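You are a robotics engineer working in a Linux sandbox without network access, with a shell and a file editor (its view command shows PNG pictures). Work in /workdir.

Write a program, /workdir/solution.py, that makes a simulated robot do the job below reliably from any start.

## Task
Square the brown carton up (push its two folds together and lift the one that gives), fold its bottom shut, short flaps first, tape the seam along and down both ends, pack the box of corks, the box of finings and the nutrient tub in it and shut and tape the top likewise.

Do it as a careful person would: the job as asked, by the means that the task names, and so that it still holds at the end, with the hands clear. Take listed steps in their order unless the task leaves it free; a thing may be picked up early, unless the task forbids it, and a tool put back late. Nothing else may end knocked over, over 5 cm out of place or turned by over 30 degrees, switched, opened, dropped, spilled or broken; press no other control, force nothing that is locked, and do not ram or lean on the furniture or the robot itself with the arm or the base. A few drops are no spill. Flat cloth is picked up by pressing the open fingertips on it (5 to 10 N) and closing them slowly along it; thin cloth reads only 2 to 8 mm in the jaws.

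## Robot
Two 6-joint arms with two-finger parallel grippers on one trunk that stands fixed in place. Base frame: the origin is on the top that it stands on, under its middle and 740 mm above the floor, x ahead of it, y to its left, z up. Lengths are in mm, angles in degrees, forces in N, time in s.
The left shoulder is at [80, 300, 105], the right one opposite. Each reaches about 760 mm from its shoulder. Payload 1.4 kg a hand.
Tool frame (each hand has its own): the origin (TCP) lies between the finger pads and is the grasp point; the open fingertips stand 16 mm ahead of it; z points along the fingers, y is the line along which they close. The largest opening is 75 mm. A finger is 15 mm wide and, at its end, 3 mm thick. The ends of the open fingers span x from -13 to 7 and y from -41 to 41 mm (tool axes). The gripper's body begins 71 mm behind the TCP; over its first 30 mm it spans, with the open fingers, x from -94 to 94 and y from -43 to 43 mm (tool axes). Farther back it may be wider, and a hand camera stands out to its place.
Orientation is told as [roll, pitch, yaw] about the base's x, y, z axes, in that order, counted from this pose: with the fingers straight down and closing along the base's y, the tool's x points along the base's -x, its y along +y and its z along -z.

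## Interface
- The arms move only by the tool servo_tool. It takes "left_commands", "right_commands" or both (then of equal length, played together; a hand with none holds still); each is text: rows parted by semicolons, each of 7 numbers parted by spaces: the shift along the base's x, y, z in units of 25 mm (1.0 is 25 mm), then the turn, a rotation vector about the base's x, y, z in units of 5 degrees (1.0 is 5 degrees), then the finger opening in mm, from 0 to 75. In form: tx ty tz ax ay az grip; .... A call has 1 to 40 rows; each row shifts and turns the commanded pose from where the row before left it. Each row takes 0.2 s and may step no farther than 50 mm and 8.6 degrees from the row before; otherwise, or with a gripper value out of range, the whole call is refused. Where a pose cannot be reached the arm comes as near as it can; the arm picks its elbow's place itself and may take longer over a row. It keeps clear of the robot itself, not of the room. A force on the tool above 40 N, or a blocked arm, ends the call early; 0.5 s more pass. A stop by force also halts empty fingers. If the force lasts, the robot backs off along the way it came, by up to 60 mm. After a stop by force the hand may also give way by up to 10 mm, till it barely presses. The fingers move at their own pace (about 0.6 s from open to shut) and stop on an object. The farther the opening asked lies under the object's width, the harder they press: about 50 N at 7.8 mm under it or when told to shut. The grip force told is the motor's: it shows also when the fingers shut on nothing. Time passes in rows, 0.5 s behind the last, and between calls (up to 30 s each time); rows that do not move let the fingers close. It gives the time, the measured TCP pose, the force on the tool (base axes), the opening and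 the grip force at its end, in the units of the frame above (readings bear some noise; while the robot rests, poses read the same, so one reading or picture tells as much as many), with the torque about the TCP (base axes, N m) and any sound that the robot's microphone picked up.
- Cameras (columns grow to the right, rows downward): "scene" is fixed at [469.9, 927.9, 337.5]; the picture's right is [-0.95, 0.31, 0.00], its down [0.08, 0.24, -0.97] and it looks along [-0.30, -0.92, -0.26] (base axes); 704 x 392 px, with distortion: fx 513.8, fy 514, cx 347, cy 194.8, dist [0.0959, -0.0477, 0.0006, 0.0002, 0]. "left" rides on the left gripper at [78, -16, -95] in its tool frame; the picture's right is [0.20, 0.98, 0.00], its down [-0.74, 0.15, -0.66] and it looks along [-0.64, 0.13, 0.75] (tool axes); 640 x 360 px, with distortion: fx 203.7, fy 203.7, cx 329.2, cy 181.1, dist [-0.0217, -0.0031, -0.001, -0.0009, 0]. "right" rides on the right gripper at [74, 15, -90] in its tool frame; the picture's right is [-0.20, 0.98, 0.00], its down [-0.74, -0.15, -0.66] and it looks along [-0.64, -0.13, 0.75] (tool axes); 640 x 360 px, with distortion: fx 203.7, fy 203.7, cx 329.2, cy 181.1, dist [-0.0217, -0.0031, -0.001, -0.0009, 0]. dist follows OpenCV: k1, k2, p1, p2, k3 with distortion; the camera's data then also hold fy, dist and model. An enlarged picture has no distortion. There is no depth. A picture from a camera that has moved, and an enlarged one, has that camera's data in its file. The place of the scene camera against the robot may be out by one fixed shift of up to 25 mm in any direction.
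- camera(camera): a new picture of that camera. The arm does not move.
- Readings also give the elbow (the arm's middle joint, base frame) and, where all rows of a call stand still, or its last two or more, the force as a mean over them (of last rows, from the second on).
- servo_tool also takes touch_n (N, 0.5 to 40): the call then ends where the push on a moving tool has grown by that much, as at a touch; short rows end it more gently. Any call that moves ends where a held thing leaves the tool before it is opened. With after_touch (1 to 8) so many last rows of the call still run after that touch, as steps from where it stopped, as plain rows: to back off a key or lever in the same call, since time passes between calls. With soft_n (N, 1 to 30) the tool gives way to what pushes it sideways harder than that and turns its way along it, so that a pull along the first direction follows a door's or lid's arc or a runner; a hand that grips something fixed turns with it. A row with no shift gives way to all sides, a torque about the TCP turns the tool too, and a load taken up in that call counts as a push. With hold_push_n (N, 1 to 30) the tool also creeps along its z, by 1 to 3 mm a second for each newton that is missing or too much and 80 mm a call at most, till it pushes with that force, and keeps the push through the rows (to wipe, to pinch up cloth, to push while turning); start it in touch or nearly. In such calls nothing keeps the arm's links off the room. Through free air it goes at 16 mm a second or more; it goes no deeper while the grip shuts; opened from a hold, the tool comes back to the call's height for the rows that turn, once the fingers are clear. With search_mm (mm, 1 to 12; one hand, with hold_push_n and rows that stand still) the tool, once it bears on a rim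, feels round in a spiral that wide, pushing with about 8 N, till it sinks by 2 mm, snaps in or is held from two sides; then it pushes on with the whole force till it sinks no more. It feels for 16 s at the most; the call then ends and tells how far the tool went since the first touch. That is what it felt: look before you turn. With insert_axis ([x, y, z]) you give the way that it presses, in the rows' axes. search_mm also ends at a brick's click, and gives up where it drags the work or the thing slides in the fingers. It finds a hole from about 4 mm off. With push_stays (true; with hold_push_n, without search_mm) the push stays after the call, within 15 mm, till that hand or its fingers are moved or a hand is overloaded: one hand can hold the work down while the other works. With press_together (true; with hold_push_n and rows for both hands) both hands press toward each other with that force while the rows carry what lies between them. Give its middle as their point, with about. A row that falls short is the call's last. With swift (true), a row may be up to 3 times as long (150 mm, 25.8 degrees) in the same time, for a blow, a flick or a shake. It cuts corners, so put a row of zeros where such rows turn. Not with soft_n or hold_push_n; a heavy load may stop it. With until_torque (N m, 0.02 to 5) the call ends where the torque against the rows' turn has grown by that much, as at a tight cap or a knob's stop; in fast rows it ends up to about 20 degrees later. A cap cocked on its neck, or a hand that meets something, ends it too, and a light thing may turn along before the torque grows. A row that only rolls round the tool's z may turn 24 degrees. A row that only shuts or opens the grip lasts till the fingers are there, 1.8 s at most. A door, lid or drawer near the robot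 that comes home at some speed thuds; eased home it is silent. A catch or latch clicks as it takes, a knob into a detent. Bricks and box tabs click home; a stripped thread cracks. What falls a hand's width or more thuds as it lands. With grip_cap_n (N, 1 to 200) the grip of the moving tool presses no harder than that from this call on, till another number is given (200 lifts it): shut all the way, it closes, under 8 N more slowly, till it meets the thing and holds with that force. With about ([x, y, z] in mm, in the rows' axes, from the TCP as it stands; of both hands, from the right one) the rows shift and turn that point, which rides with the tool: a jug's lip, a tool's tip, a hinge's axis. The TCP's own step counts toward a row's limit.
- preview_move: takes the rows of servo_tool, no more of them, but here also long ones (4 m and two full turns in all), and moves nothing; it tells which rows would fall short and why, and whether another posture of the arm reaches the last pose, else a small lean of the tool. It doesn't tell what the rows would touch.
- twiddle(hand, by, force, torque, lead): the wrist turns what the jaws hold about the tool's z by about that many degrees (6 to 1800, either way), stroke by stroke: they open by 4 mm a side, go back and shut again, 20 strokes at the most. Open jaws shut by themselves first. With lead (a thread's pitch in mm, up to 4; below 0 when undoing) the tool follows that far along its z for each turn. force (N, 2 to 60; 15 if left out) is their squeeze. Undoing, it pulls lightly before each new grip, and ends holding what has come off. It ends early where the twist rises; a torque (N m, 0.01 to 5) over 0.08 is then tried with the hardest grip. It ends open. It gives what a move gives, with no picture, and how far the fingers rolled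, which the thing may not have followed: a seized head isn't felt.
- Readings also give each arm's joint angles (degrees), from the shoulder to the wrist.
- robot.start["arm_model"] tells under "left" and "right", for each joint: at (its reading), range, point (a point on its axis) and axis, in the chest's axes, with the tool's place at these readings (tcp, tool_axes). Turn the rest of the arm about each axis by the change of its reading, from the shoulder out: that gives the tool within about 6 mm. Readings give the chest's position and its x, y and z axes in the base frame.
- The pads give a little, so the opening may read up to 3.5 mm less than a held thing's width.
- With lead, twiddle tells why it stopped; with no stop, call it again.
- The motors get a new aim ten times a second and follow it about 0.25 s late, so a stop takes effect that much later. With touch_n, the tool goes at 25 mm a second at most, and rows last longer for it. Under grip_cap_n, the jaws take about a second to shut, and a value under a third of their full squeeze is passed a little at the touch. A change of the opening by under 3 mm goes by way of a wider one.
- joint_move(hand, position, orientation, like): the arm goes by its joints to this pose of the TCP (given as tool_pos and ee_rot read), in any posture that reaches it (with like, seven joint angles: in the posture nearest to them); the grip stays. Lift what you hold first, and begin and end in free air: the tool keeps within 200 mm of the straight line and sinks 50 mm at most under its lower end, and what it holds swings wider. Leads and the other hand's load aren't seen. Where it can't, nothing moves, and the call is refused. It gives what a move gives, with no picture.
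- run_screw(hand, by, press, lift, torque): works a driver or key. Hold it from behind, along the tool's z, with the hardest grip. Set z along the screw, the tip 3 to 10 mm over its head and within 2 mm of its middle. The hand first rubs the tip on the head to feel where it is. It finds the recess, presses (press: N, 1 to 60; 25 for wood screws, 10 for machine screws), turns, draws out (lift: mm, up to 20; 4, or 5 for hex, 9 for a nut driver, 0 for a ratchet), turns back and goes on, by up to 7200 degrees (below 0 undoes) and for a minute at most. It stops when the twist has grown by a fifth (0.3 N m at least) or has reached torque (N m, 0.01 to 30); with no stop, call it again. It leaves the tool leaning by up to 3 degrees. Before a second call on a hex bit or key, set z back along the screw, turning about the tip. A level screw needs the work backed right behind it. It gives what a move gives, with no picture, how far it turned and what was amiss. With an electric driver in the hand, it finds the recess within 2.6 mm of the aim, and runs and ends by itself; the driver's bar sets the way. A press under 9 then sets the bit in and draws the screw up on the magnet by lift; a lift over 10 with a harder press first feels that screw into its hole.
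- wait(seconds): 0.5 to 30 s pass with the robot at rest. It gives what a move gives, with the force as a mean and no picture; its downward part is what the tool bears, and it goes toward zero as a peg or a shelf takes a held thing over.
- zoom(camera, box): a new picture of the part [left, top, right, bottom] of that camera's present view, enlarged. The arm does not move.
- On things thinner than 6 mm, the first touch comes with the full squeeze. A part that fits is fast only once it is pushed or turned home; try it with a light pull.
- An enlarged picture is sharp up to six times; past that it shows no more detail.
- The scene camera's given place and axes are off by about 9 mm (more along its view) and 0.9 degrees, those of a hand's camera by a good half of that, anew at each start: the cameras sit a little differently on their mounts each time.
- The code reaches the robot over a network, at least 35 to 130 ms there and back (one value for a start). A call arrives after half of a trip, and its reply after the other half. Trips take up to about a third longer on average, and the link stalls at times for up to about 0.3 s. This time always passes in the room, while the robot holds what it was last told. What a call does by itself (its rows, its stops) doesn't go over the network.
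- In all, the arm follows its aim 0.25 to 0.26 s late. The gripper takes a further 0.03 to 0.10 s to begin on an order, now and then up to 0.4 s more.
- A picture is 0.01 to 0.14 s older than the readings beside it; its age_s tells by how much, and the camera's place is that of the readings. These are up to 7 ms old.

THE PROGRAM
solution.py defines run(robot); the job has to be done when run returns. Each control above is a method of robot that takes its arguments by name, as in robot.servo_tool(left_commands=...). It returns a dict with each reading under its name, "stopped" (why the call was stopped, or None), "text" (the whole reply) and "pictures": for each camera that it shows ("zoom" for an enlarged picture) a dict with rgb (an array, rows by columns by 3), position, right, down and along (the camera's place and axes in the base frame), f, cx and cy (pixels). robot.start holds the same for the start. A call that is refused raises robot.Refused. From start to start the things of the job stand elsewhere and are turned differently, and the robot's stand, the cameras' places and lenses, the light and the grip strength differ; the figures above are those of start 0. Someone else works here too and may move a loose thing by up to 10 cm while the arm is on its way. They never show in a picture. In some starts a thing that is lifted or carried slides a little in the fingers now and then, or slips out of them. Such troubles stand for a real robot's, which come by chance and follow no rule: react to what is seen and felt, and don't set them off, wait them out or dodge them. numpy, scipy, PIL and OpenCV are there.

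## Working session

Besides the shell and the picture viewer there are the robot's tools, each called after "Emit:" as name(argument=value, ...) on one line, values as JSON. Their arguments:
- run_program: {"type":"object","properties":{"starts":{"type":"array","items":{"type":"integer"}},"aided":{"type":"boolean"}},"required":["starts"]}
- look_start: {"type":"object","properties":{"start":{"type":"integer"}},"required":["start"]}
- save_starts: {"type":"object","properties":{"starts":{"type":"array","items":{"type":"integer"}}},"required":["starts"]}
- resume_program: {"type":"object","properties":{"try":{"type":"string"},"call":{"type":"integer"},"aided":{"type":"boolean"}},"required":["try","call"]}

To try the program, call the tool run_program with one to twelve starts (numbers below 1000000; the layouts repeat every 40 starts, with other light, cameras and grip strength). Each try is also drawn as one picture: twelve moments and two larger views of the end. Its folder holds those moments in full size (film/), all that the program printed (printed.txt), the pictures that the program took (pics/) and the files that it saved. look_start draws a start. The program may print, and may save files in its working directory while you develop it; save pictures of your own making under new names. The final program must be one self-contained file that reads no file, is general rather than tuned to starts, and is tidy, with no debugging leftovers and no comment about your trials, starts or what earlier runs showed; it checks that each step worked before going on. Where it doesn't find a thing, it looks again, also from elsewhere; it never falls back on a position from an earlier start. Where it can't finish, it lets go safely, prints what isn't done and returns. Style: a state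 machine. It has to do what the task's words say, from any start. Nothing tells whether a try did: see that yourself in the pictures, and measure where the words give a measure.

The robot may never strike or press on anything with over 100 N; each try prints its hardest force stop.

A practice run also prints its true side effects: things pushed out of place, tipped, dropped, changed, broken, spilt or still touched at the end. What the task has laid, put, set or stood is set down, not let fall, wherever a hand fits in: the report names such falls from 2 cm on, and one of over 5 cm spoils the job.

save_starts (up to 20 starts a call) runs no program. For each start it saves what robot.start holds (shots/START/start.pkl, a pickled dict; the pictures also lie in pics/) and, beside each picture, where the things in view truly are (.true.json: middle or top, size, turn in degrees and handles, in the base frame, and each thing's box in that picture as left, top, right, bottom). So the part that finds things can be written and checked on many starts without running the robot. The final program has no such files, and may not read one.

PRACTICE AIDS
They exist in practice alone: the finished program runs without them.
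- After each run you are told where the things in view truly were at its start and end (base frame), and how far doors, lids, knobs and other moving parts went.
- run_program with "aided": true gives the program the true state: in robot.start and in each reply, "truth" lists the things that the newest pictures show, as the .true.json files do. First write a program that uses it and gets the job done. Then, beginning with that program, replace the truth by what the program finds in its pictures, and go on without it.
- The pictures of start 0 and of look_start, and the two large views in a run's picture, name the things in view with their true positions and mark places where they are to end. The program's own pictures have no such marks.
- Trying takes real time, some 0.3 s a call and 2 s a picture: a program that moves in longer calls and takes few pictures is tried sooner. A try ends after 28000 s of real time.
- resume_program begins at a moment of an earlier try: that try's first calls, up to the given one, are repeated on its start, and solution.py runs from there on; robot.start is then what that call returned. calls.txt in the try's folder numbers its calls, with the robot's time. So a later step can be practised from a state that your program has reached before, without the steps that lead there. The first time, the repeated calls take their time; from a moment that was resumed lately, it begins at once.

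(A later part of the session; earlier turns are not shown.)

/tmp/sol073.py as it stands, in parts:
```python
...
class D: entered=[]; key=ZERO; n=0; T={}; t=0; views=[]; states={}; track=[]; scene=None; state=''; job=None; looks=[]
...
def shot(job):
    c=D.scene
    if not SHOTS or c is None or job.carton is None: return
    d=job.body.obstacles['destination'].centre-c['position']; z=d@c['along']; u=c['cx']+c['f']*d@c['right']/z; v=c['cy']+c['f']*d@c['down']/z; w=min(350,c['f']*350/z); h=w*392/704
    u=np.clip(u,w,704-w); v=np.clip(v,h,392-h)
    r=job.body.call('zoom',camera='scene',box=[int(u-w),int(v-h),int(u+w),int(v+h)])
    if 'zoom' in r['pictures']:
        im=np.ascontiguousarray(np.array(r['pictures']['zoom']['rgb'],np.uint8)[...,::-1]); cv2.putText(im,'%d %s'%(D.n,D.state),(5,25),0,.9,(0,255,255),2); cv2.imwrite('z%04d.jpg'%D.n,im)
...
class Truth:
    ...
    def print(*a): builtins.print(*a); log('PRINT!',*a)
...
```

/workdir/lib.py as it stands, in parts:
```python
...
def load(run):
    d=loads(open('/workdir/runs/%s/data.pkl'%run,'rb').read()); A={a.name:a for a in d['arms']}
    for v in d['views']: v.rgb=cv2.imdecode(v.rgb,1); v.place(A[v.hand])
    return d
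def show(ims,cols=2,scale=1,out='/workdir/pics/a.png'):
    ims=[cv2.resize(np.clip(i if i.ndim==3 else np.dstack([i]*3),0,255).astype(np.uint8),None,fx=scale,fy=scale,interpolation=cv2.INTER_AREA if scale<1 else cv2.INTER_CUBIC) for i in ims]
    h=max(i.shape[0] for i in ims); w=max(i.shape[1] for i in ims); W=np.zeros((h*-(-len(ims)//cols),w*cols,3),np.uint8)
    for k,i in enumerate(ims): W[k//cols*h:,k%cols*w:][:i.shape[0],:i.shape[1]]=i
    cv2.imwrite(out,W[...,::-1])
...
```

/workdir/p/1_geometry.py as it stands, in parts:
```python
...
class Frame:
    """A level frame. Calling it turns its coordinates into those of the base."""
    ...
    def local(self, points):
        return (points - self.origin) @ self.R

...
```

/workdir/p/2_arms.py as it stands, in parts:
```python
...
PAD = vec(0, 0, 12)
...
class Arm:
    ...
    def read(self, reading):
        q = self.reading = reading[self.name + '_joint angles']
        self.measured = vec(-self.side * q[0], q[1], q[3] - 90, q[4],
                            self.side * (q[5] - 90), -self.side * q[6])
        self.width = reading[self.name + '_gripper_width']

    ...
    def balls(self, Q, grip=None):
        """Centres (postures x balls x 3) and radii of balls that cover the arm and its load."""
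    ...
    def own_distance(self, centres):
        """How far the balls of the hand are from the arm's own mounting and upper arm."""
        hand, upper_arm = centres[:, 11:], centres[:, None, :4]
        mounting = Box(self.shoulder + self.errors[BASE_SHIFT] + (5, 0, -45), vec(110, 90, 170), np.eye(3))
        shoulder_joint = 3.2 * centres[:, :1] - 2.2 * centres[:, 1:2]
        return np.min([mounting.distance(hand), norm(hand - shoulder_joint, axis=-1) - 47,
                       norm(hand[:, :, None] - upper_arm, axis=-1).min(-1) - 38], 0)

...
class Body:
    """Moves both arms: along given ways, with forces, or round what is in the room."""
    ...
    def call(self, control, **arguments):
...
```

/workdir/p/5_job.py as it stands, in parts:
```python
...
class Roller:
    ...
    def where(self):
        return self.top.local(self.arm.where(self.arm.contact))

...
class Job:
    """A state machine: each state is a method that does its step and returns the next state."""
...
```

View /workdir/pics/a.png

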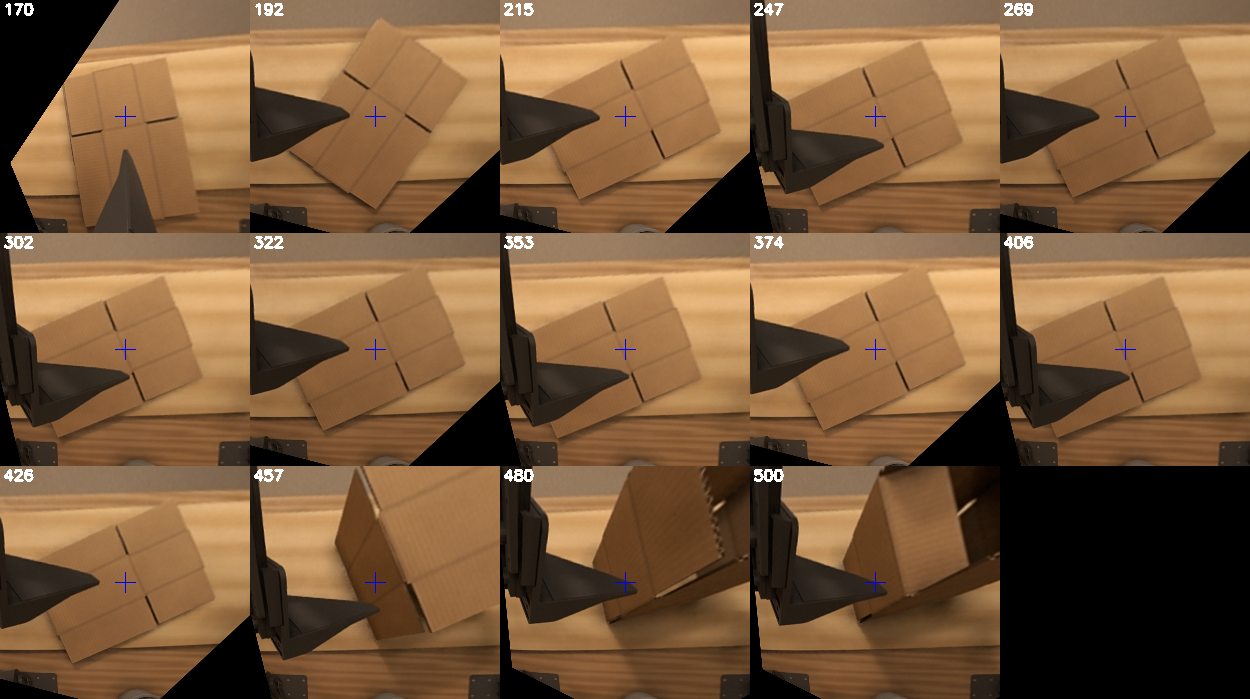

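```bash
cd /workdir; sed -n 213,250p runs/075_start6014/calls.txt | tr '\n' ';'; echo; cat build.py; cat dev/dev.py; ls dev
```

```text
213 400.2 s servo_tool;214 405.4 s servo_tool;215 406.4 s wait;216 406.5 s camera;217 406.6 s camera;218 416.5 s servo_tool;219 421.2 s servo_tool;220 422.3 s wait;221 422.3 s camera;222 422.4 s camera;223 424.4 s servo_tool;224 426.2 s servo_tool;225 427.1 s servo_tool;226 429.5 s servo_tool;227 433.7 s servo_tool;228 436.9 s servo_tool;229 437.7 s joint_move;230 438.7 s wait;231 438.8 s camera;232 438.8 s camera;233 443.0 s servo_tool;234 447.9 s servo_tool;235 448.9 s wait;236 448.9 s camera;237 449.0 s camera;238 459.0 s servo_tool;239 468.0 s servo_tool;240 469.5 s servo_tool;241 470.6 s wait;242 470.6 s camera;243 470.7 s camera;244 472.5 s servo_tool;245 473.5 s servo_tool;246 474.7 s servo_tool;247 476.0 s servo_tool;248 477.1 s servo_tool;249 478.0 s servo_tool;250 479.3 s servo_tool;
#!/usr/bin/env python3
"""build.py [final] [truth=a,b|all] [resume=RUN:CALL[:state]] [stop=state] [shots=0] [extra=file]"""
import sys,glob,pickle,io
o=dict(a.split('=') if '=' in a else (a,1) for a in sys.argv[1:])
src=''.join(open(f).read() for f in sorted(glob.glob('/workdir/p/*.py')))
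if 'final' not in o:
    tr=o.get('truth',''); tr=['board','item','gun','lying','erect'] if tr=='all' else [x for x in tr.split(',') if x]
    dev=open('/workdir/dev/dev.py').read(); res=None
    if 'resume' in o:
        G=dict(TRUTH=[]); exec(src+dev,G); res=[]
        for r in o['resume'].split(','):
            r=r.split(':'); res.append((int(r[1]),G['loads'](open('/workdir/runs/%s/data.pkl'%r[0],'rb').read())['states'][int(r[1])],r[2] if len(r)>2 else None))
    src+='\n\nTRUTH=%r; STOP=%r; SHOTS=%s; MAXSTATES=%s; MAXTROUBLES=%s\nRESUME=%r\n'%(tr,o.get('stop'),o.get('shots',1),o.get('max',100),o.get('troubles',6),res)+dev+(open(o['extra']).read() if 'extra' in o else '')
open(o.get('out','/workdir/solution.py'),'w').write(src); compile(src,'solution.py','exec')


# ======================= DEV ONLY =======================
import pickle, time, traceback, copy, sys, io, resource
np.set_printoptions(precision=1, suppress=True, linewidth=200)
class D: entered=[]; key=ZERO; n=0; T={}; t=0; views=[]; states={}; track=[]; scene=None; state=''; job=None; looks=[]
def log(*a):
    with open('log.txt','a') as f: f.write(' '.join(map(str,a))+'\n')
I=lambda v: ' '.join('%d'%round(x) for x in v)
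_CL=('Job','Body','Arm','Frame','Sight','View','Roller'); _NT=('Box','Goal','Grasp','Flaps','Match','Shape','Carton')
class _P(pickle.Pickler):
    def persistent_id(s,o):
        if isinstance(o,type) and o.__name__ in _CL+_NT: return o.__name__
        if D.job and o is D.job.body.robot: return 'robot'
class _U(pickle.Unpickler):
    def persistent_load(s,k): return None if k=='robot' else globals().get(k,D)
def dumps(o): f=io.BytesIO(); _P(f).dump(o); return f.getvalue()
def loads(b): return _U(io.BytesIO(b)).load()
def truths(r): return {t['name'].replace('brown carton ',''):t for t in r.get('truth') or []}
def key(r): return vec(*(r['left_tool_pos'] if 'left_tool_pos' in r else list(r['pictures'].values())[0]['position']))
_call=Body.call
def call(s,control,**k):
    D.n+=1
    try: r=_call(s,control,**k)
    except Trouble as t: log('   >> REFUSED',str(t)[:200]); raise
    D.key=key(r); D.last=truths(r); D.T.update(D.last); D.t=r.get('time',D.t); D.r=r if 'left_tool_pos' in r else D.r
    for l in r['text'].split('\n'):
        if not l.startswith(('time','left_','right_','chest','taken','stops so far','left joints allow','right joints allow','heard')) and 'times; it has' not in l and l.strip(): log('   >>',l[:250])
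    return r
Body.call=call
def angles(T):
    o=[]
    for n,t in sorted(T.items()):
        if n=='back wall' or n=='right wall' and 'left wall' in T: continue
        if 'now' in t and abs(t['now'])>1.5: o.append(''.join(w[0] for w in n.split()[:2])+'=%d'%t['now'])
    try:
        p,R,a,c=truth_pose(T); o.append('C(%s) y%d'%(I(c if abs(R[2,0])>.5 else p),wrap(bearing(R[:,1]),180) if abs(R[2,0])>.5 else bearing(R[:,0])))
    except Exception: pass
    return ' '.join(o)
_play=Body.play
def play(s,paths,hold=0,**k):
    f=sys._getframe(1)
    while f.f_code.co_name in ('go','go_both','go_one','move','face','to','ease','approach_carton','pinch_flap'): f=f.f_back
    tag='%s:%d'%(f.f_code.co_name,f.f_lineno)
    n=max(map(len,paths.values()))
    (X,r1),(Z,r2)=[a.balls(np.array([paths[a][min(i,len(paths[a])-1)][0] for i in range(n)]) if a in paths else a.q) for a in s.arms]
    d=(norm(X[:,:,None]-Z[:,None],axis=-1)-r1[:,None]-r2).min(); w=' NEAR!%d'%d if d<5 else ''
    for a,path in paths.items():
        Q=np.array([x[0] for x in path]); M=np.minimum(Q-JOINT_MIN,JOINT_MAX-Q)
        if M.min()<2: w+=' IK!%s j%d %d'%(a.name[0],M.min(0).argmin()+1,M.min())
        B,r=a.balls(Q); z=(B[...,2]-r)[:,r>15].min()
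        if z<4 and not a.held: w+=' LOW!%s%d'%(a.name[0],z)
        for name,box in list(s.obstacles.items())+list(enumerate(FURNITURE))[2:]:
            g=(box.distance(B)-r).min()
            if name not in('carton','destination') and g<3 and f.f_code.co_name not in ('pick','reach_for','fetch_gun','settle','set_aside','lay_gun'): w+=' HIT!%s %s %d'%(a.name[0],name,g)
        g=(Box(a.shoulder+a.errors[BASE_SHIFT]+(5,0,-45),vec(110,90,170),np.eye(3)).distance(B)-r)[:,11:].min()
        if g<25: w+=' OWN!%s %d'%(a.name[0],g)
    try: _play(s,paths,hold,**k)
    finally:
        o=[]
        for a in s.arms:
            if a in paths:
                p,R=a.pose(); x=p+R@a.contact
                o.append('%s(%s) e(%s) r(%s) w%.1f'%(a.name[0].upper(),I(x),I(x-a.p-a.R@a.contact),I(turn_of(R@a.R.T)),a.width)+(' F(%s) f(%s)'%(I(a.force),I(D.r[a.name+'_wrist_force'])) if norm(a.force) else ''))
            if a in paths: D.track.append((tag,a.name,a.q,a.measured,a.drift,a.force,a.mass,a.inverse(*a.aim),a.weight_torque(a.q),paths[a][-1][0]-paths[a][max(-2,-len(paths[a]))][0],hold))
        log(' ',D.n,tag,*o,'|',angles(D.last),' '.join(l[7:] for l in D.r.get('text','').split('\n') if l.startswith('heard')),w); keep()
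def keep():
  if not D.job.survey_views: D.states[D.n]=dumps((D.job,D.state,{k:v for k,v in D.T.items() if k in ITEMS or k in ('red tape gun','packing board')},D.scene,{'key':D.key,**{k:v for k,v in D.r.items() if k not in ('pictures','truth','key','text','arm_model')}}))
Body.play=play
_vinit=View.__init__
def vinit(v,*a):
    _vinit(v,*a); v.truth=D.last; v.n=D.n; v.state=D.state
    w=View.__new__(View); w.__dict__={k:x for k,x in v.__dict__.items() if k!='clear'}; w.rgb=cv2.imencode('.png',v.rgb)[1]; D.views.append(w); v.twin=w
View.__init__=vinit
def _spy(name,fmt):
    f=globals()[name]
    def g(*a,**k):
        t=time.time(); r=f(*a,**k); log('    #',name,fmt(r,*a,**k),'s%.2f'%D.score,'%ds'%(time.time()-t)); return r
    globals()[name]=g
_sure=sure
def sure(m,l,n): D.score=m.score; return _sure(m,l,n)
D.score=0
def _fc(r,views,**k):
    for v in views: v.twin.found=r.frame
    return '(%s) y%.1f o%d f(%s)'%(I(r.frame.origin),r.frame.yaw,r.opening,I(r.flaps))
if 'STOP' in globals():
    _spy('find_carton',_fc); _spy('find_flat',_fc); _spy('find_gun',lambda r,*a:'(%s) y%.1f'%(I(r.origin),r.yaw))
    _spy('find_item',lambda r,v,name,*a,**k:'%s (%s) y%d t%d'%(name,I(r.centre),bearing(r.R[:,0]),np.degrees(np.arccos(min(1,abs(r.R[2,2]))))))
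    _spy('refit_item',lambda r,v,n,b:'%.2f d(%s)'%(r.score,I(r.pose.centre-b.centre))); _spy('fit_held_gun',lambda r,*a:I(r[0]+r[1]@GUN_ROLLER)); _spy('bare_spots',lambda r,*a:r); _spy('carton_stays',lambda r,*a:r)
def shot(job):
    c=D.scene
    if not SHOTS or c is None or job.carton is None: return
    d=job.body.obstacles['destination'].centre-c['position']; z=d@c['along']; u=c['cx']+c['f']*d@c['right']/z; v=c['cy']+c['f']*d@c['down']/z; w=min(350,c['f']*350/z); h=w*392/704
    u=np.clip(u,w,704-w); v=np.clip(v,h,392-h)
    r=job.body.call('zoom',camera='scene',box=[int(u-w),int(v-h),int(u+w),int(v+h)])
    if 'zoom' in r['pictures']:
        im=np.ascontiguousarray(np.array(r['pictures']['zoom']['rgb'],np.uint8)[...,::-1]); cv2.putText(im,'%d %s'%(D.n,D.state),(5,25),0,.9,(0,255,255),2); cv2.imwrite('z%04d.jpg'%D.n,im)
def flush():
    V=D.views
    open('data.pkl','wb').write(dumps(dict(views=V,states=D.states,track=D.track,arms=D.job.body.arms,looks=D.looks)))
_enter=Job.enter
def enter(s,state):
    D.state=state.__name__
    if D.state.startswith('check') or D.state in ('recover','seek_gun','return_gun','fold_top_longs'): shot(s)
    keep(); D.entered.append(D.state); log('==',D.n,D.state,'t=%d'%D.t,'real %d'%(time.time()-D.t0),'%dMB'%(resource.getrusage(0).ru_maxrss/1e3))
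    if D.state==STOP or len(D.entered)>MAXSTATES or s.troubles>MAXTROUBLES or D.n>1100: raise KeyboardInterrupt
    return _enter(s,state)
Job.enter=enter
def truth_pose(T):
    a=T['left wall']['now'] if 'left wall' in T else T['right wall']['now'] if 'right wall' in T else 180-T['back wall']['now']
    d=vec(0,cos(a),sin(a)); n=vec(0,sin(a),-cos(a)); o=vec(0,0,2); M={'front':ZERO,'left':o+vec(0,-110,0)+75*d-2*n,'right':o+vec(0,110,0)+75*d+2*n,'back':2*o+150*d}; X=[]; Y=[]
    for k,t in T.items():
        w=k.split()
        if k=='brown carton': X.append(M['front']); Y.append(t['centre'])
        elif k=='inside': X.append(vec(44.5,0,77)); Y.append(t['top'])
        elif w[-1]=='wall': X.append(M[w[0]]); Y.append(t['centre'])
        elif w[-1]=='flap': X.append(M[w[0]]+vec((47 if w[0] in('left','right') else 50.5)*(1 if w[1]=='bottom' else -1),0,0)); Y.append(t['pivot'])
    X=vec(*X); Y=vec(*Y); assert np.linalg.svd(X-X.mean(0))[1][1]>10
    R=Rotation.align_vectors(Y-Y.mean(0),X-X.mean(0))[0].as_matrix(); p=Y.mean(0)-R@X.mean(0)
    return p,R,a,p+R@(o+75*d)
def merged(views):
    T={}
    for v in views: T.update(v.truth)
    return T
class Truth:
    def board(s,views): t=merged(views)['packing board']; return Box(vec(*t['centre']),vec(*t['size']),rot_z(t['yaw']))
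    def item(s,name,views,guess=None):
        t=merged(views).get(name) or D.T[name]; R=rot_z(t['yaw'])
        if t['tilt']>60: R=R@rot_x(90)
        return Box(vec(*t['centre']),ITEMS[name],R)
    def gun(s,views,guess=None): t=merged(views).get('red tape gun') or D.T['red tape gun']; return Frame(t['centre'],t['yaw'])
    def lying(s,views,guess=None,opening=0): p,R,a,c=truth_pose(merged(views)); return Frame((*p[:2],12),bearing(R[:,0])),a
    def erect(s,views,guess,shut=False):
        T=merged(views); p,R,a,c=truth_pose(T); F=Frame((*c[:2],guess.origin[2]),guess.yaw+wrap(bearing(R[:,1])-guess.yaw,180)); fl={}
        for k,t in T.items():
            if k.endswith('flap') and t['pivot'][2]>c[2]:
                x,y,_=F.local(vec(*t['pivot'])); fl[('far' if x>0 else 'near') if abs(x)>abs(y) else 'left' if y>0 else 'right']=t['now']
        log('   erect',I(F.origin),'%.1f'%F.yaw,'z%d a%d'%(c[2],a),fl); return F,fl
def run(robot):
    global print
    import builtins
    def print(*a): builtins.print(*a); log('PRINT!',*a)
    D.t0=time.time(); D.r=robot.start; D.last=truths(robot.start); D.T.update(D.last)
    if RESUME:
        def gap(r):
            x=loads(r[1]); k=x[4].get('key',x[3]['position']); return norm(vec(*k)-key(robot.start))
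        n,blob,other=min(RESUME,key=gap)
        job,name,T,D.scene,D.r=loads(blob); D.n=n; D.T.update(T); job.body.robot=robot; D.job=job; D.key=key(robot.start)
        for k,v in Job(type('R',(),{'start':D.r})).__dict__.items(): job.__dict__.setdefault(k,v)
        first=getattr(job,other or name)
    else:
        D.job=job=Job(robot); D.scene={k:v for k,v in robot.start['pictures']['scene'].items() if k!='rgb'}; first=job.survey
    if RESUME: Job.survey=lambda s: first
    try: job.run()
    except KeyboardInterrupt: print('STOPPED at',D.state)
    except Exception as e:
        log('CRASH!',traceback.format_exc()[-1200:]); print('CRASH in',D.state,repr(e)); D.state+='!'; shot(job)
    flush()
dev.py
x_poster.py
```

```bash
cd /workdir; sed -n 187,215p runs/075_start6014/calls.txt | tr '\n' ';'; echo;echo; sed -n 250,262p runs/075_start6014/calls.txt | tr '\n' ';'; echo; grep square_up runs/074_start5004/log.txt | cut -c1-200; echo; for r in runs/07[0234]_*; do echo "$(basename $r | cut -c10-) $(grep -c '== .* square_up' $r/log.txt) $(grep 'square_up:' $r/log.txt | grep 'F(' | awk -F'|' '{print $2}' | grep -o '[lr]w=[0-9]*\|^ C' | head -9| tr '\n' ' ')"; done
```

```text
187 333.4 s camera;188 333.5 s camera;189 344.5 s servo_tool;190 353.5 s servo_tool;191 355.1 s servo_tool;192 356.1 s wait;193 356.1 s camera;194 356.2 s camera;195 358.0 s servo_tool;196 359.0 s servo_tool;197 360.4 s servo_tool;198 361.5 s servo_tool;199 362.5 s servo_tool;200 363.6 s servo_tool;201 364.8 s servo_tool;202 366.0 s servo_tool;203 367.7 s servo_tool;204 369.8 s servo_tool;205 375.2 s servo_tool;206 380.7 s wait;207 384.1 s servo_tool;208 390.9 s servo_tool;209 395.7 s servo_tool;210 396.7 s wait;211 396.8 s camera;212 396.8 s camera;213 400.2 s servo_tool;214 405.4 s servo_tool;215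 406.4 s wait;

250 479.3 s servo_tool;251 480.6 s servo_tool;252 482.3 s servo_tool;253 484.7 s servo_tool;254 490.1 s servo_tool;255 495.6 s wait;256 499.0 s servo_tool;257 506.2 s servo_tool;258 506.9 s joint_move;259 511.6 s servo_tool;260 512.6 s wait;261 512.7 s camera;262 512.7 s camera;
== 174 square_up t=297 real 463 320MB
  175 square_up:1825 R(397 -142 64) e(-1 -1 1) r(0 0 0) w0.0 | lw=2 C(350 -17 14) y22  
  177 square_up:1825 L(248 242 67) e(1 0 1) r(0 0 0) w59.8 | lw=2 C(350 -17 14) y22   OWN!l 19
  181 square_up:1827 L(243 243 19) e(-3 1 1) r(0 1 0) w59.8 R(395 -138 15) e(-2 -1 3) r(0 1 0) w0.0 | lw=2 C(350 -17 14) y22  
  182 square_up:1831 L(253 231 19) e(4 -4 4) r(-1 -1 -1) w59.8 F(1 -3 0) f(0 5 8) R(393 -130 16) e(0 -1 3) r(0 0 0) w0.0 F(-1 3 -3) f(5 -6 4) | lw=2 C(350 -17 14) y22  
  183 square_up:1831 L(258 228 21) e(9 -6 5) r(-1 -2 -1) w59.8 F(4 -9 0) f(-2 8 0) R(390 -125 16) e(-3 4 2) r(0 1 0) w0.0 F(-3 8 -3) f(3 -8 1) | lw=2 C(349 -20 14) y21  
  184 square_up:1831 L(259 227 23) e(9 -8 5) r(-2 -2 -1) w59.8 F(6 -16 0) f(-4 13 -2) R(389 -124 17) e(-4 5 3) r(1 1 0) w0.0 F(-6 14 -3) f(6 -16 2) | lw=2 C(350 -20 14) y21  
  185 square_up:1831 L(259 225 29) e(10 -9 8) r(-2 -2 -1) w59.8 F(8 -21 0) f(-6 19 -3) R(388 -123 17) e(-4 6 4) r(1 1 0) w0.0 F(-8 19 -3) f(10 -20 2) | lw=4 C(350 -19 14) y21  
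  186 square_up:1831 L(260 224 36) e(10 -10 8) r(-2 -2 -1) w59.8 F(9 -23 0) f(-7 20 -1) R(388 -122 17) e(-5 6 4) r(1 1 0) w0.0 F(-8 21 -3) f(11 -23 2) | lw=7 C(350 -19 14) y20  
  187 square_up:1831 L(262 223 51) e(12 -10 11) r(-2 -3 -1) w59.8 F(9 -22 0) f(-8 21 0) R(388 -122 18) e(-5 6 4) r(1 1 0) w0.0 F(-8 20 -3) f(10 -21 3) | lw=12 C(350 -19 14) y20  
  188 square_up:1831 L(264 220 66) e(12 -9 12) r(-2 -3 -1) w59.8 F(7 -17 0) f(-6 15 1) R(389 -123 17) e(-4 5 4) r(1 1 0) w0.0 F(-6 15 -3) f(4 -14 3) | lw=19 C(350 -19 14) y20  
  189 square_up:1831 L(267 211 90) e(12 -9 12) r(-3 -3 -1) w59.8 F(4 -10 0) f(-4 8 1) R(390 -124 16) e(-3 5 3) r(1 0 0) w0.0 F(-4 9 -3) f(4 -10 2) | lw=29 C(350 -19 14) y20  
  190 square_up:1831 L(272 189 119) e(7 -6 8) r(-2 -2 -1) w59.8 F(2 -6 0) f(-2 6 0) R(391 -125 16) e(-2 3 3) r(0 0 0) w0.0 F(-2 5 -3) f(3 -5 1) | lw=43 C(350 -19 14) y20  
  191 square_up:1833 L(342 -1 129) e(1 -3 15) r(-2 -1 -1) w59.8 F(1 -3 0) f(-6 10 4) R(392 -126 16) e(-1 2 3) r(1 0 0) w0.0 F(-1 3 -3) f(3 -4 2) | lw=135 C(347 -14 19) y21  
  193 square_up:1835 L(285 144 144) e(0 -1 0) r(0 0 0) w59.8 R(406 -158 54) e(2 -2 1) r(0 -1 0) w0.0 | lw=89 C(347 -14 14) y21  

3000 1 lw=2 lw=2 lw=2 lw=3 lw=6 lw=12 lw=17 lw=28 lw=44 
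3004 1 lw=2 lw=2 lw=2 lw=4 lw=7 lw=12 lw=19 lw=29 lw=44 
3007 1 lw=2 lw=2 lw=2 lw=3 lw=6 lw=12 lw=19 lw=28 lw=43 
3009 1 lw=2 lw=2 lw=2 lw=3 lw=6 lw=12 lw=18 lw=28 lw=43 
3011 1 lw=2 lw=2 lw=2 lw=5 lw=7 lw=13 lw=20 lw=31 lw=46 
3029 1 lw=2 lw=2 lw=2 lw=3 lw=6 lw=11 lw=17 lw=28 lw=43 
3030 1 lw=2 lw=2 lw=2 lw=4 lw=7 lw=13 lw=19 lw=29 lw=44 
3031 1 lw=2 lw=2 lw=2 lw=4 lw=7 lw=12 lw=19 lw=29 lw=44 
3032 1 lw=2 lw=2 lw=2 lw=4 lw=7 lw=13 lw=20 lw=30 lw=45 
3033 1 lw=2 lw=2 lw=2 lw=4 lw=7 lw=12 lw=19 lw=28 lw=43 
3037 1 lw=2 lw=2 lw=2 lw=4 lw=5 lw=11 lw=18 lw=28 lw=44 
3038 1 lw=2 lw=2 lw=2 lw=3 lw=5 lw=11 lw=17 lw=28 lw=43 
4001 1 lw=2 lw=2 lw=2 lw=4 lw=7 lw=13 lw=19 lw=29 lw=44 
4003 1 lw=2 lw=2 lw=2 lw=3 lw=7 lw=12 lw=20 lw=30 lw=44 
4005 1 lw=2 lw=2 lw=2 lw=4 lw=7 lw=13 lw=19 lw=28 lw=45 
4008 1 lw=2 lw=2 lw=2 lw=4 lw=7 lw=12 lw=19 lw=29 lw=44 
4012 1 lw=2 lw=2 lw=2 lw=4 lw=7 lw=12 lw=19 lw=28 lw=43 
4015 1 lw=2 lw=2 lw=2 lw=2 lw=6 lw=11 lw=18 lw=28 lw=43 
4017 1 lw=2 lw=2 lw=2 lw=4 lw=6 lw=12 lw=18 lw=28 lw=44 
4020 1 lw=2 lw=2 lw=2 lw=4 lw=7 lw=11 lw=18 lw=29 lw=45 
4026 1 lw=2 lw=2 lw=2 lw=3 lw=5 lw=11 lw=18 lw=29 lw=44 
4027 1 lw=2 lw=2 lw=2 lw=4 lw=6 lw=12 lw=19 lw=28 lw=44 
4028 1 lw=2 lw=2 lw=2 lw=3 lw=6 lw=11 lw=17 lw=28 lw=42 
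4034 1 lw=2 lw=2 lw=2 lw=3 lw=6 lw=11 lw=18 lw=28 lw=44 
4020 1 lw=2 lw=2 lw=2 lw=3 lw=6 lw=12 lw=18 lw=29 lw=44 
5000 1 lw=2 lw=2 lw=2 lw=3 lw=6 lw=12 lw=18 lw=28 lw=44 
5002 1 lw=2 lw=2 lw=2 lw=3 lw=6 lw=12 lw=18 lw=28 lw=44 
5006 1 lw=2 lw=2 lw=2 lw=4 lw=7 lw=12 lw=19 lw=29 lw=44 
5007 1 lw=2 lw=2 lw=2 lw=4 lw=6 lw=12 lw=18 lw=29 lw=44 
5018 0 
5021 1 lw=2 lw=2 lw=2 lw=4 lw=7 lw=13 lw=19 lw=29 lw=45 
5022 1 lw=2 lw=2 lw=2 lw=4 lw=6 lw=12 lw=18 lw=28 lw=44 
5023 1 lw=2 lw=2 lw=2 lw=4 lw=7 lw=13 lw=20 lw=30 lw=45 
5024 1 lw=2 lw=2 lw=2 lw=4 lw=6 lw=12 lw=18 lw=29 lw=45 
5025 1 lw=2 lw=2 lw=2 lw=4 lw=7 lw=12 lw=18 lw=28 lw=44 
5035 0 
5004 1 lw=2 lw=2 lw=2 lw=4 lw=7 lw=12 lw=19 lw=29 lw=43 
5007 1 lw=2 lw=2 lw=2 lw=4 lw=6 lw=13 lw=20 lw=29 lw=44 
5009 1 lw=2 lw=2 lw=2 lw=4 lw=7 lw=12 lw=18 lw=29 lw=44 
5011 1 lw=2 lw=2 lw=2 lw=5 lw=7 lw=13 lw=20 lw=30 lw=45 
5018 1 lw=2 lw=2 lw=2 lw=4 lw=6 lw=13 lw=19 lw=28 lw=44 
5019 1 lw=2 lw=2 lw=2 lw=4 lw=7 lw=12 lw=19 lw=29 lw=43 
5031 1 lw=2 lw=2 lw=2 lw=4 lw=6 lw=13 lw=19 lw=29 lw=44 
5032 1 lw=2 lw=2 lw=2 lw=5 lw=7 lw=13 lw=19 lw=29 lw=44 
5033 1 lw=2 lw=2 lw=2 lw=3 lw=6 lw=12 lw=18 lw=28 lw=44 
5035 1 lw=2 lw=2 lw=2 lw=3 lw=6 lw=12 lw=18 lw=28 lw=43 
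5037 1 lw=2 lw=2 lw=2 lw=3 lw=5 lw=12 lw=18 lw=29 lw=42 
5038 1 lw=2 lw=2 lw=2 lw=4 lw=6 lw=12 lw=18 lw=28 lw=44 
```

```bash
cd /workdir; cat > dev/x_square.py <<'E'

_go=Body.go
def go(s,*a,**k):
    _go(s,*a,**k)
    if sys._getframe(1).f_code.co_name=='square_up':
        D.sq=getattr(D,'sq',0)+1
        if D.sq<=6:
            for h in ('left','right'): s.call('camera',camera=h)
            shot(D.job)
Body.go=go
_enter2=Job.enter
def enter2(s,state):
    if D.state=='square_up': raise KeyboardInterrupt
    return _enter2(s,state)
Job.enter=enter2
E
./build.py extra=dev/x_square.py
```

```text
(no output)
```

Emit:
run_program(starts=[6014], aided=true)

```text
start 6014: the program ran to its end; ended at 389 s after 228 calls; force stops 0; side effects: none; picture: runs/076_start6014/film.png
truly, at the start (base frame, mm): box of corks middle [239.0, -222.0, 37.0], turned 116.0 degrees; brown carton inside top [348.0, 111.0, 91.0], turned -173.0 degrees; box of finings middle [517.0, -118.0, 28.0], turned 90.0 degrees; nutrient tub middle [343.0, -174.0, 44.0], turned -165.0 degrees; brown carton left bottom flap middle [377.0, 156.0, 20.0], turned to 0.0 degrees (shut 90.0, open 0.0); brown carton front bottom flap middle [342.0, 155.0, 14.0], turned to 0.0 degrees (shut 90.0, open 0.0); packing board middle [323.0, 162.0, 6.0], turned 91.0 degrees; red tape gun middle [312.0, 475.0, 41.0], turned -174.0 degrees; brown carton left wall middle [388.0, 71.0, 20.0], turned to 2.0 degrees (shut 90.0, open 0.0); brown carton back bottom flap middle [193.0, 135.0, 23.0], turned to 0.0 degrees (shut 90.0, open 0.0); brown carton front top flap middle [365.0, -21.0, 14.0], turned to 0.0 degrees (shut 90.0, open 0.0); brown carton left top flap middle [399.0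, -13.0, 20.0], turned to 0.0 degrees (shut 90.0, open 0.0); brown carton right bottom flap middle [159.0, 127.0, 16.0], turned to -0.0 degrees (shut 90.0, open 0.0); brown carton back top flap middle [216.0, -41.0, 23.0], turned to 0.0 degrees (shut 90.0, open 0.0); brown carton back wall middle [205.0, 47.0, 23.0], turned to 178.0 degrees (shut 90.0, open 0.0)
truly, at the end (base frame, mm): brown carton middle [340.0, -29.0, 14.0], turned 115.0 degrees; box of corks middle [247.0, -321.0, 25.0], turned -179.0 degrees; brown carton inside top [381.0, -10.0, 91.0], turned 115.0 degrees; box of finings middle [357.0, -320.0, 28.0], turned -180.0 degrees; nutrient tub middle [444.0, -325.0, 32.0], turned -165.0 degrees; brown carton left wall middle [388.0, -130.0, 91.0], turned to 89.5 degrees (shut 90.0, open 0.0); brown carton right wall middle [292.0, 72.0, 91.0], turned to 89.5 degrees (shut 90.0, open 0.0); brown carton left bottom flap middle [465.0, -93.0, 91.0], turned to 0.0 degrees (shut 90.0, open 0.0); brown carton left top flap middle [311.0, -166.0, 91.0], turned to 0.4 degrees (shut 90.0, open 0.0); brown carton right bottom flap middle [369.0, 109.0, 91.0], turned to -0.1 degrees (shut 90.0, open 0.0); brown carton right top flap middle [215.0, 36.0, 91.0], turned to -0.1 degrees (shut 90.0, open 0.0); packing board middle [323.0, 162.0, 6.0], turned 91.0 degrees; brown carton back wall middle [340.0, -28.0, 167.0], turned to 90.5 degrees (shut 90.0, open 0.0); brown carton front bottom flap middle [421.0, 9.0, 14.0], turned to 0.1 degrees (shut 90.0, open 0.0); brown carton front top flap middle [260.0, -67.0, 14.0], turned to 0.0 degrees (shut 90.0, open 0.0); brown carton back bottom flap middle [420.0, 10.0, 167.0], turned to 0.5 degrees (shut 90.0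, open 0.0)
truly, parts that move: brown carton left bottom flap turns from 90 (shut) to 0 (open) degrees: 0 at the start, 0 to 0 on the way, 0 at the end; brown carton front bottom flap turns from 90 (shut) to 0 (open) degrees: 0 at the start, 0 to 0.1 on the way, 0.1 at the end; brown carton left wall turns from 90 (shut) to 0 (open) degrees: 2 at the start, 2 to 135 on the way, 89.5 at the end; brown carton back bottom flap turns from 90 (shut) to 0 (open) degrees: 0 at the start, 0 to 0.6 on the way, 0.5 at the end; brown carton front top flap turns from 90 (shut) to 0 (open) degrees: 0 at the start, -0.1 to 0.1 on the way, 0 at the end; brown carton left top flap turns from 90 (shut) to 0 (open) degrees: 0 at the start, 0 to 0.5 on the way, 0.4 at the end; brown carton right bottom flap turns from 90 (shut) to 0 (open) degrees: -0 at the start, -0.1 to -0 on the way, -0.1 at the end; brown carton back top flap turns from 90 (shut) to 0 (open) degrees: 0 at the start, 0 to 0.6 on the way, 0.5 at the end
STOPPED at square_up
```

```bash
cd /workdir; grep "square_up\|find_carton\|drag" runs/076_start6014/log.txt | cut -c1-200; ls runs/076_start6014 runs/076_start6014/pics | tail -42 | tr '\n' ' '; ls runs/076_start6014
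```

```text
    # find_carton (356 67 12) y97.8 o1 f(0 0 0 0) s0.41 3s
== 150 drag t=242 real 403 316MB
  151 drag:1808 R(326 -32 74) e(2 1 0) r(0 0 0) w0.0 | lw=2 C(353 67 14) y97  
  152 drag:1808 L(242 147 73) e(3 0 -1) r(0 0 0) w0.0 | lw=2 C(353 67 14) y97  
  156 drag:1810 L(237 150 27) e(-2 4 3) r(1 1 0) w0.0 F(0 0 -6) f(-2 -1 11) R(321 -38 26) e(-2 -4 2) r(-1 0 0) w0.0 F(0 0 -6) f(0 0 9) | lw=2 C(353 67 14) y97  
  157 drag:1812 L(336 138 25) e(-23 7 1) r(1 5 0) w0.0 F(2 -1 -6) f(-8 3 7) R(285 -53 28) e(10 -4 4) r(-1 -2 0) w0.0 F(-2 1 -6) f(5 0 8) | lw=2 C(378 5 14) y63  
  158 drag:1814 L(359 131 25) e(-22 4 1) r(1 5 0) w0.0 F(2 -1 -6) f(-8 2 6) R(274 -49 27) e(11 1 3) r(0 -3 0) w0.0 F(-2 1 -6) f(5 1 9) | lw=2 C(377 -7 14) y53  
  159 drag:1816 L(361 128 92) e(2 -4 -2) r(-1 0 0) w0.0 R(279 -50 93) e(5 -1 -1) r(0 -1 0) w0.0 | lw=2 C(377 -8 14) y53  
    # find_carton (378 -10 12) y53.7 o1 f(0 0 0 0) s0.39 7s
== 170 drag t=286 real 473 348MB
  171 drag:1808 R(358 -105 74) e(3 0 0) r(0 0 0) w0.0 | lw=2 C(377 -8 14) y53  
  172 drag:1808 L(281 176 74) e(2 1 0) r(0 0 0) w0.0 | lw=2 C(377 -8 14) y53  
  176 drag:1810 L(277 177 26) e(-1 3 2) r(0 1 0) w0.0 F(0 0 -6) f(0 1 13) R(353 -107 23) e(-2 -2 -1) r(-1 1 0) w0.0 F(0 0 -6) f(3 1 12) | lw=2 C(377 -8 14) y53  
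  177 drag:1812 L(346 182 26) e(-10 2 2) r(0 2 0) w0.0 F(2 0 -6) f(-7 1 6) R(273 -104 25) e(-6 -5 1) r(-1 1 0) w0.0 F(-2 1 -6) f(3 0 9) | lw=2 C(342 -31 14) y25  
  178 drag:1814 L(347 183 25) e(-17 1 1) r(0 4 0) w0.0 F(2 0 -6) f(-7 0 6) R(274 -103 24) e(-9 -7 0) r(-1 2 0) w0.0 F(-2 1 -6) f(0 -4 7) | lw=2 C(342 -31 14) y25  
  179 drag:1816 L(348 180 93) e(0 -3 -1) r(-1 0 0) w0.0 R(274 -103 93) e(1 0 -1) r(0 0 0) w0.0 | lw=2 C(342 -31 14) y25  
    # find_carton (347 -31 12) y25.4 o2 f(0 0 0 0) s0.38 7s
== 191 square_up t=337 real 554 348MB
  192 square_up:1832 R(404 -154 63) e(1 -2 -1) r(0 0 0) w0.0 | lw=2 C(342 -31 14) y25  
  194 square_up:1832 L(228 221 67) e(1 0 1) r(0 0 0) w60.1 | lw=2 C(342 -31 14) y25   OWN!l 3
  198 square_up:1834 L(225 222 17) e(-1 0 -1) r(0 0 0) w60.1 R(398 -148 14) e(-3 -1 2) r(0 1 0) w0.0 | lw=2 C(342 -31 14) y25   OWN!l 3
  202 square_up:1838 L(239 211 20) e(9 -4 4) r(-1 -2 0) w60.1 F(1 -3 0) f(0 2 1) R(393 -138 15) e(-4 0 2) r(0 0 -1) w0.0 F(-1 2 -3) f(4 -7 5) | lw=2 C(344 -35 14) y24   OWN!l 5
  206 square_up:1838 L(240 210 20) e(10 -5 3) r(-1 -2 0) w60.1 F(4 -9 0) f(-3 8 -2) R(392 -136 16) e(-5 2 2) r(0 1 0) w0.0 F(-4 8 -3) f(3 -8 1) | lw=2 C(344 -34 14) y24   OWN!l 6
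  210 square_up:1838 L(240 208 25) e(10 -7 7) r(-2 -2 0) w60.1 F(7 -15 0) f(-6 12 -3) R(391 -135 16) e(-6 4 2) r(0 1 0) w0.0 F(-7 14 -3) f(5 -13 2) | lw=3 C(344 -34 14) y24   OWN!l 6
  214 square_up:1838 L(243 207 33) e(13 -8 11) r(-2 -3 -1) w60.1 F(10 -21 0) f(-8 18 -1) R(391 -133 16) e(-6 5 3) r(1 0 0) w0.0 F(-9 19 -3) f(4 -18 1) | lw=6 C(345 -34 14) y24   OWN!l 6
  218 square_up:1838 L(244 206 38) e(13 -8 10) r(-2 -3 -1) w60.1 F(11 -23 0) f(-8 22 -2) R(391 -133 17) e(-6 6 3) r(1 0 0) w0.0 F(-10 20 -3) f(7 -21 1) | lw=8 C(345 -34 14) y24   OWN!l 7
  222 square_up:1838 L(245 203 53) e(14 -9 13) r(-2 -4 -1) w60.1 F(10 -22 0) f(-10 20 1) R(391 -133 16) e(-6 5 3) r(1 0 0) w0.0 F(-9 20 -3) f(9 -19 2) | lw=14 C(345 -34 14) y24   OWN!l 7
  223 square_up:1838 L(247 199 71) e(14 -10 16) r(-3 -4 -1) w60.1 F(8 -16 0) f(-7 18 1) R(391 -134 16) e(-6 5 2) r(1 0 0) w0.0 F(-7 15 -3) f(3 -15 2) | lw=21 C(345 -34 14) y24   OWN!l 8
  224 square_up:1838 L(251 189 92) e(14 -10 15) r(-3 -4 -1) w60.1 F(5 -10 0) f(-5 12 2) R(392 -136 16) e(-5 3 2) r(0 0 0) w0.0 F(-4 9 -3) f(1 -8 1) | lw=31 C(345 -34 14) y24   OWN!l 10
  225 square_up:1838 L(259 167 123) e(10 -10 12) r(-3 -3 -1) w60.1 F(3 -5 0) f(-3 5 0) R(393 -137 16) e(-4 2 2) r(0 0 0) w0.0 F(-2 5 -3) f(0 -6 2) | lw=46 C(345 -34 14) y24   OWN!l 14
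  226 square_up:1840 L(338 -13 127) e(1 -2 13) r(-1 -1 -1) w60.1 F(1 -3 0) f(-5 9 3) R(394 -139 15) e(-3 0 1) r(0 0 0) w0.0 F(-1 2 -3) f(0 -5 1) | lw=135 C(340 -28 19) y25  
  228 square_up:1842 L(271 129 143) e(0 1 0) r(0 0 0) w60.1 R(410 -166 53) e(1 -1 0) r(0 -1 0) w0.0 | lw=89 C(340 -29 14) y25  
PRINT! STOPPED at square_up
225_right.json 225_right.png 231_left.json 231_left.png 232_right.json 232_right.png 234_left.json 234_left.png 235_right.json 235_right.png 236_zoom.json 236_zoom.png 238_left.json 238_left.png 239_right.json 239_right.png 240_zoom.json 240_zoom.png 242_left.json 242_left.png 243_right.json 243_right.png 244_zoom.json 244_zoom.png 246_left.json 246_left.png 247_right.json 247_right.png 248_zoom.json 248_zoom.png 250_left.json 250_left.png 251_right.json 251_right.png 252_zoom.json 252_zoom.png 254_left.json 254_left.png 255_right.json 255_right.png 256_zoom.json 256_zoom.png calls.txt
data.pkl
film
film.png
log.txt
pics
printed.txt
solution.py
z0139.jpg
z0160.jpg
z0180.jpg
z0201.jpg
z0205.jpg
z0209.jpg
z0213.jpg
z0217.jpg
z0221.jpg
```

```bash
cd /workdir; cat > solution.py <<'E'
def run(robot):
    print('\n'.join(l[:200] for l in robot.start['text'].splitlines() if not l.startswith('chest')))
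    T={}
    for c in ('left','right','scene'):
        r=robot.camera(camera=c)
        for t in r.get('truth') or []: T[t['name']]=t
    robot.zoom(camera='scene',box=[150,120,460,320])
E
```

```text
(no output)
```

Emit:
resume_program(try="075_start6014", call=198, aided=true)

```text
start 6014: the program ran to its end; ended at 362 s after 4 calls; force stops 0; side effects: none; picture: runs/077_start6014/film.png
truly, at the start (base frame, mm): box of corks middle [239.0, -222.0, 37.0], turned 116.0 degrees; brown carton inside top [348.0, 111.0, 91.0], turned -173.0 degrees; box of finings middle [517.0, -118.0, 28.0], turned 90.0 degrees; nutrient tub middle [343.0, -174.0, 44.0], turned -165.0 degrees; brown carton left bottom flap middle [377.0, 156.0, 20.0], turned to 0.0 degrees (shut 90.0, open 0.0); brown carton front bottom flap middle [342.0, 155.0, 14.0], turned to 0.0 degrees (shut 90.0, open 0.0); packing board middle [323.0, 162.0, 6.0], turned 91.0 degrees; red tape gun middle [312.0, 475.0, 41.0], turned -174.0 degrees; brown carton left wall middle [388.0, 71.0, 20.0], turned to 2.0 degrees (shut 90.0, open 0.0); brown carton back bottom flap middle [193.0, 135.0, 23.0], turned to 0.0 degrees (shut 90.0, open 0.0); brown carton front top flap middle [365.0, -21.0, 14.0], turned to 0.0 degrees (shut 90.0, open 0.0); brown carton left top flap middle [399.0, -13.0, 20.0], turned to 0.0 degrees (shut 90.0, open 0.0); brown carton right bottom flap middle [159.0, 127.0, 16.0], turned to -0.0 degrees (shut 90.0, open 0.0); brown carton back top flap middle [216.0, -41.0, 23.0], turned to 0.0 degrees (shut 90.0, open 0.0); brown carton back wall middle [205.0, 47.0, 23.0], turned to 178.0 degrees (shut 90.0, open 0.0)
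truly, at the end (base frame, mm): brown carton middle [327.0, -11.0, 14.0], turned 114.0 degrees; box of corks middle [248.0, -320.0, 25.0], turned -179.0 degrees; brown carton inside top [368.0, 7.0, 91.0], turned 114.0 degrees; box of finings middle [356.0, -320.0, 28.0], turned -179.0 degrees; nutrient tub middle [443.0, -323.0, 32.0], turned -165.0 degrees; brown carton right wall middle [253.0, 158.0, 16.0], turned to 2.0 degrees (shut 90.0, open 0.0); brown carton back wall middle [267.0, 126.0, 23.0], turned to 178.0 degrees (shut 90.0, open 0.0); brown carton left wall middle [342.0, -43.0, 20.0], turned to 2.0 degrees (shut 90.0, open 0.0); brown carton right bottom flap middle [331.0, 193.0, 16.0], turned to -0.0 degrees (shut 90.0, open 0.0); packing board middle [323.0, 162.0, 6.0], turned 91.0 degrees; brown carton back bottom flap middle [348.0, 162.0, 23.0], turned to 0.5 degrees (shut 90.0, open 0.0); brown carton left top flap middle [264.0, -77.0, 20.0], turned to 0.4 degrees (shut 90.0, open 0.0); brown carton left bottom flap middle [419.0, -9.0, 20.0], turned to 0.0 degrees (shut 90.0, open 0.0); brown carton right top flap middle [175.0, 124.0, 16.0], turned to -0.0 degrees (shut 90.0, open 0.0); brown carton back top flap middle [186.0, 90.0, 23.0], turned to 0.4 degrees (shut 90.0, open 0.0); brown carton front top flap middle [246.0, -47.0, 14.0], turned to 0.0 degrees (shut 90.0, open 0.0)
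truly, parts that move: brown carton left bottom flap turns from 90 (shut) to 0 (open) degrees: 0 at the start, 0 to 0 on the way, 0 at the end; brown carton front bottom flap turns from 90 (shut) to 0 (open) degrees: 0 at the start, 0 to 0.1 on the way, 0.1 at the end; brown carton left wall turns from 90 (shut) to 0 (open) degrees: 2 at the start, 2 to 2 on the way, 2 at the end; brown carton back bottom flap turns from 90 (shut) to 0 (open) degrees: 0 at the start, 0 to 0.6 on the way, 0.5 at the end; brown carton front top flap turns from 90 (shut) to 0 (open) degrees: 0 at the start, -0.1 to 0.1 on the way, 0 at the end; brown carton left top flap turns from 90 (shut) to 0 (open) degrees: 0 at the start, 0 to 0.5 on the way, 0.4 at the end; brown carton right bottom flap turns from 90 (shut) to 0 (open) degrees: -0 at the start, -0.2 to -0 on the way, -0 at the end; brown carton back top flap turns from 90 (shut) to 0 (open) degrees: 0 at the start, 0 to 0.6 on the way, 0.4 at the end
time: 361.5
left_tool_pos: [248.2, 192.5, 58.3]
left_ee_rot: [5.7, -42.7, -71.3]
left_wrist_force: [-0.7, 0.6, -3.9]
left_wrist_torque: [0.08, 0.01, 0.01]
left_gripper_width: 60.1
left_grip_force: 0.0
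left_joint angles: [14.1, -36.0, 0.0, 150.2, 34.2, 59.1, -46.0]
left_elbow: [-71.1, 332.9, 318.9]
right_tool_pos: [384.9, -135.7, 27.1]
right_ee_rot: [62.0, -1.8, 12.7]
right_wrist_force: [2.5, -4.8, 1.1]
right_wrist_torque: [-0.14, -0.13, 0.02]
right_gripper_width: 0.0
right_grip_force: 14.5
right_joint angles: [4.4, 41.8, 0.0, 91.2, 60.5, 28.9, -17.4]
right_elbow: [255.1, -284.9, 302.1]
left joints allow a turn about the tool's z of: [70.0, -180.0]
right joints allow a turn about the tool's z of: [140.0, -100.0]
```

```bash
cd /workdir; ./build.py final; ls runs/077_start6014/pics | tail -8; python3 - <<'E'
exec(open('lib.py').read())
fs=sorted(glob.glob('runs/077_start6014/pics/*.png'))[-4:]
show([cv2.imread(f)[...,::-1] for f in fs])
d=load('076_start6014'); L,R=d['arms']
for a,q in ((L,[14.1, -36.0, 0.0, 150.2, 34.2, 59.1, -46.0]),(R,[4.4, 41.8, 0.0, 91.2, 60.5, 28.9, -17.4])):
    a.read({a.name+'_joint angles':q,a.name+'_gripper_width':60}); print(a.where(PAD), Frame((327,-11,12),24).local(a.where(PAD)), a.errors[:15]); X,r=a.balls(a.measured,60); print((a.own_distance(X)-r[11:]).min())
E
```

```text
234_left.json
234_left.png
235_right.json
235_right.png
236_scene.json
236_scene.png
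237_zoom.json
237_zoom.png
[254.4 189.6  40.3] [ 15.3 212.8  28.3] [-0.4 -0.1  0.1  2.5  0.8  1.2 -0.4 -0.1  1.8 -0.1 -0.2  0.1 14.1 -1.1 -0.1]
35.402713139050405
[ 386.2 -125.6   19.1] [   7.5 -128.8    7.1] [ 0.3 -0.4  0.   1.9 -1.   0.8 -7.5  0.4  2.7  0.2 -0.5 -0.1 12.   0.4 -0.7]
131.99664064739204
```

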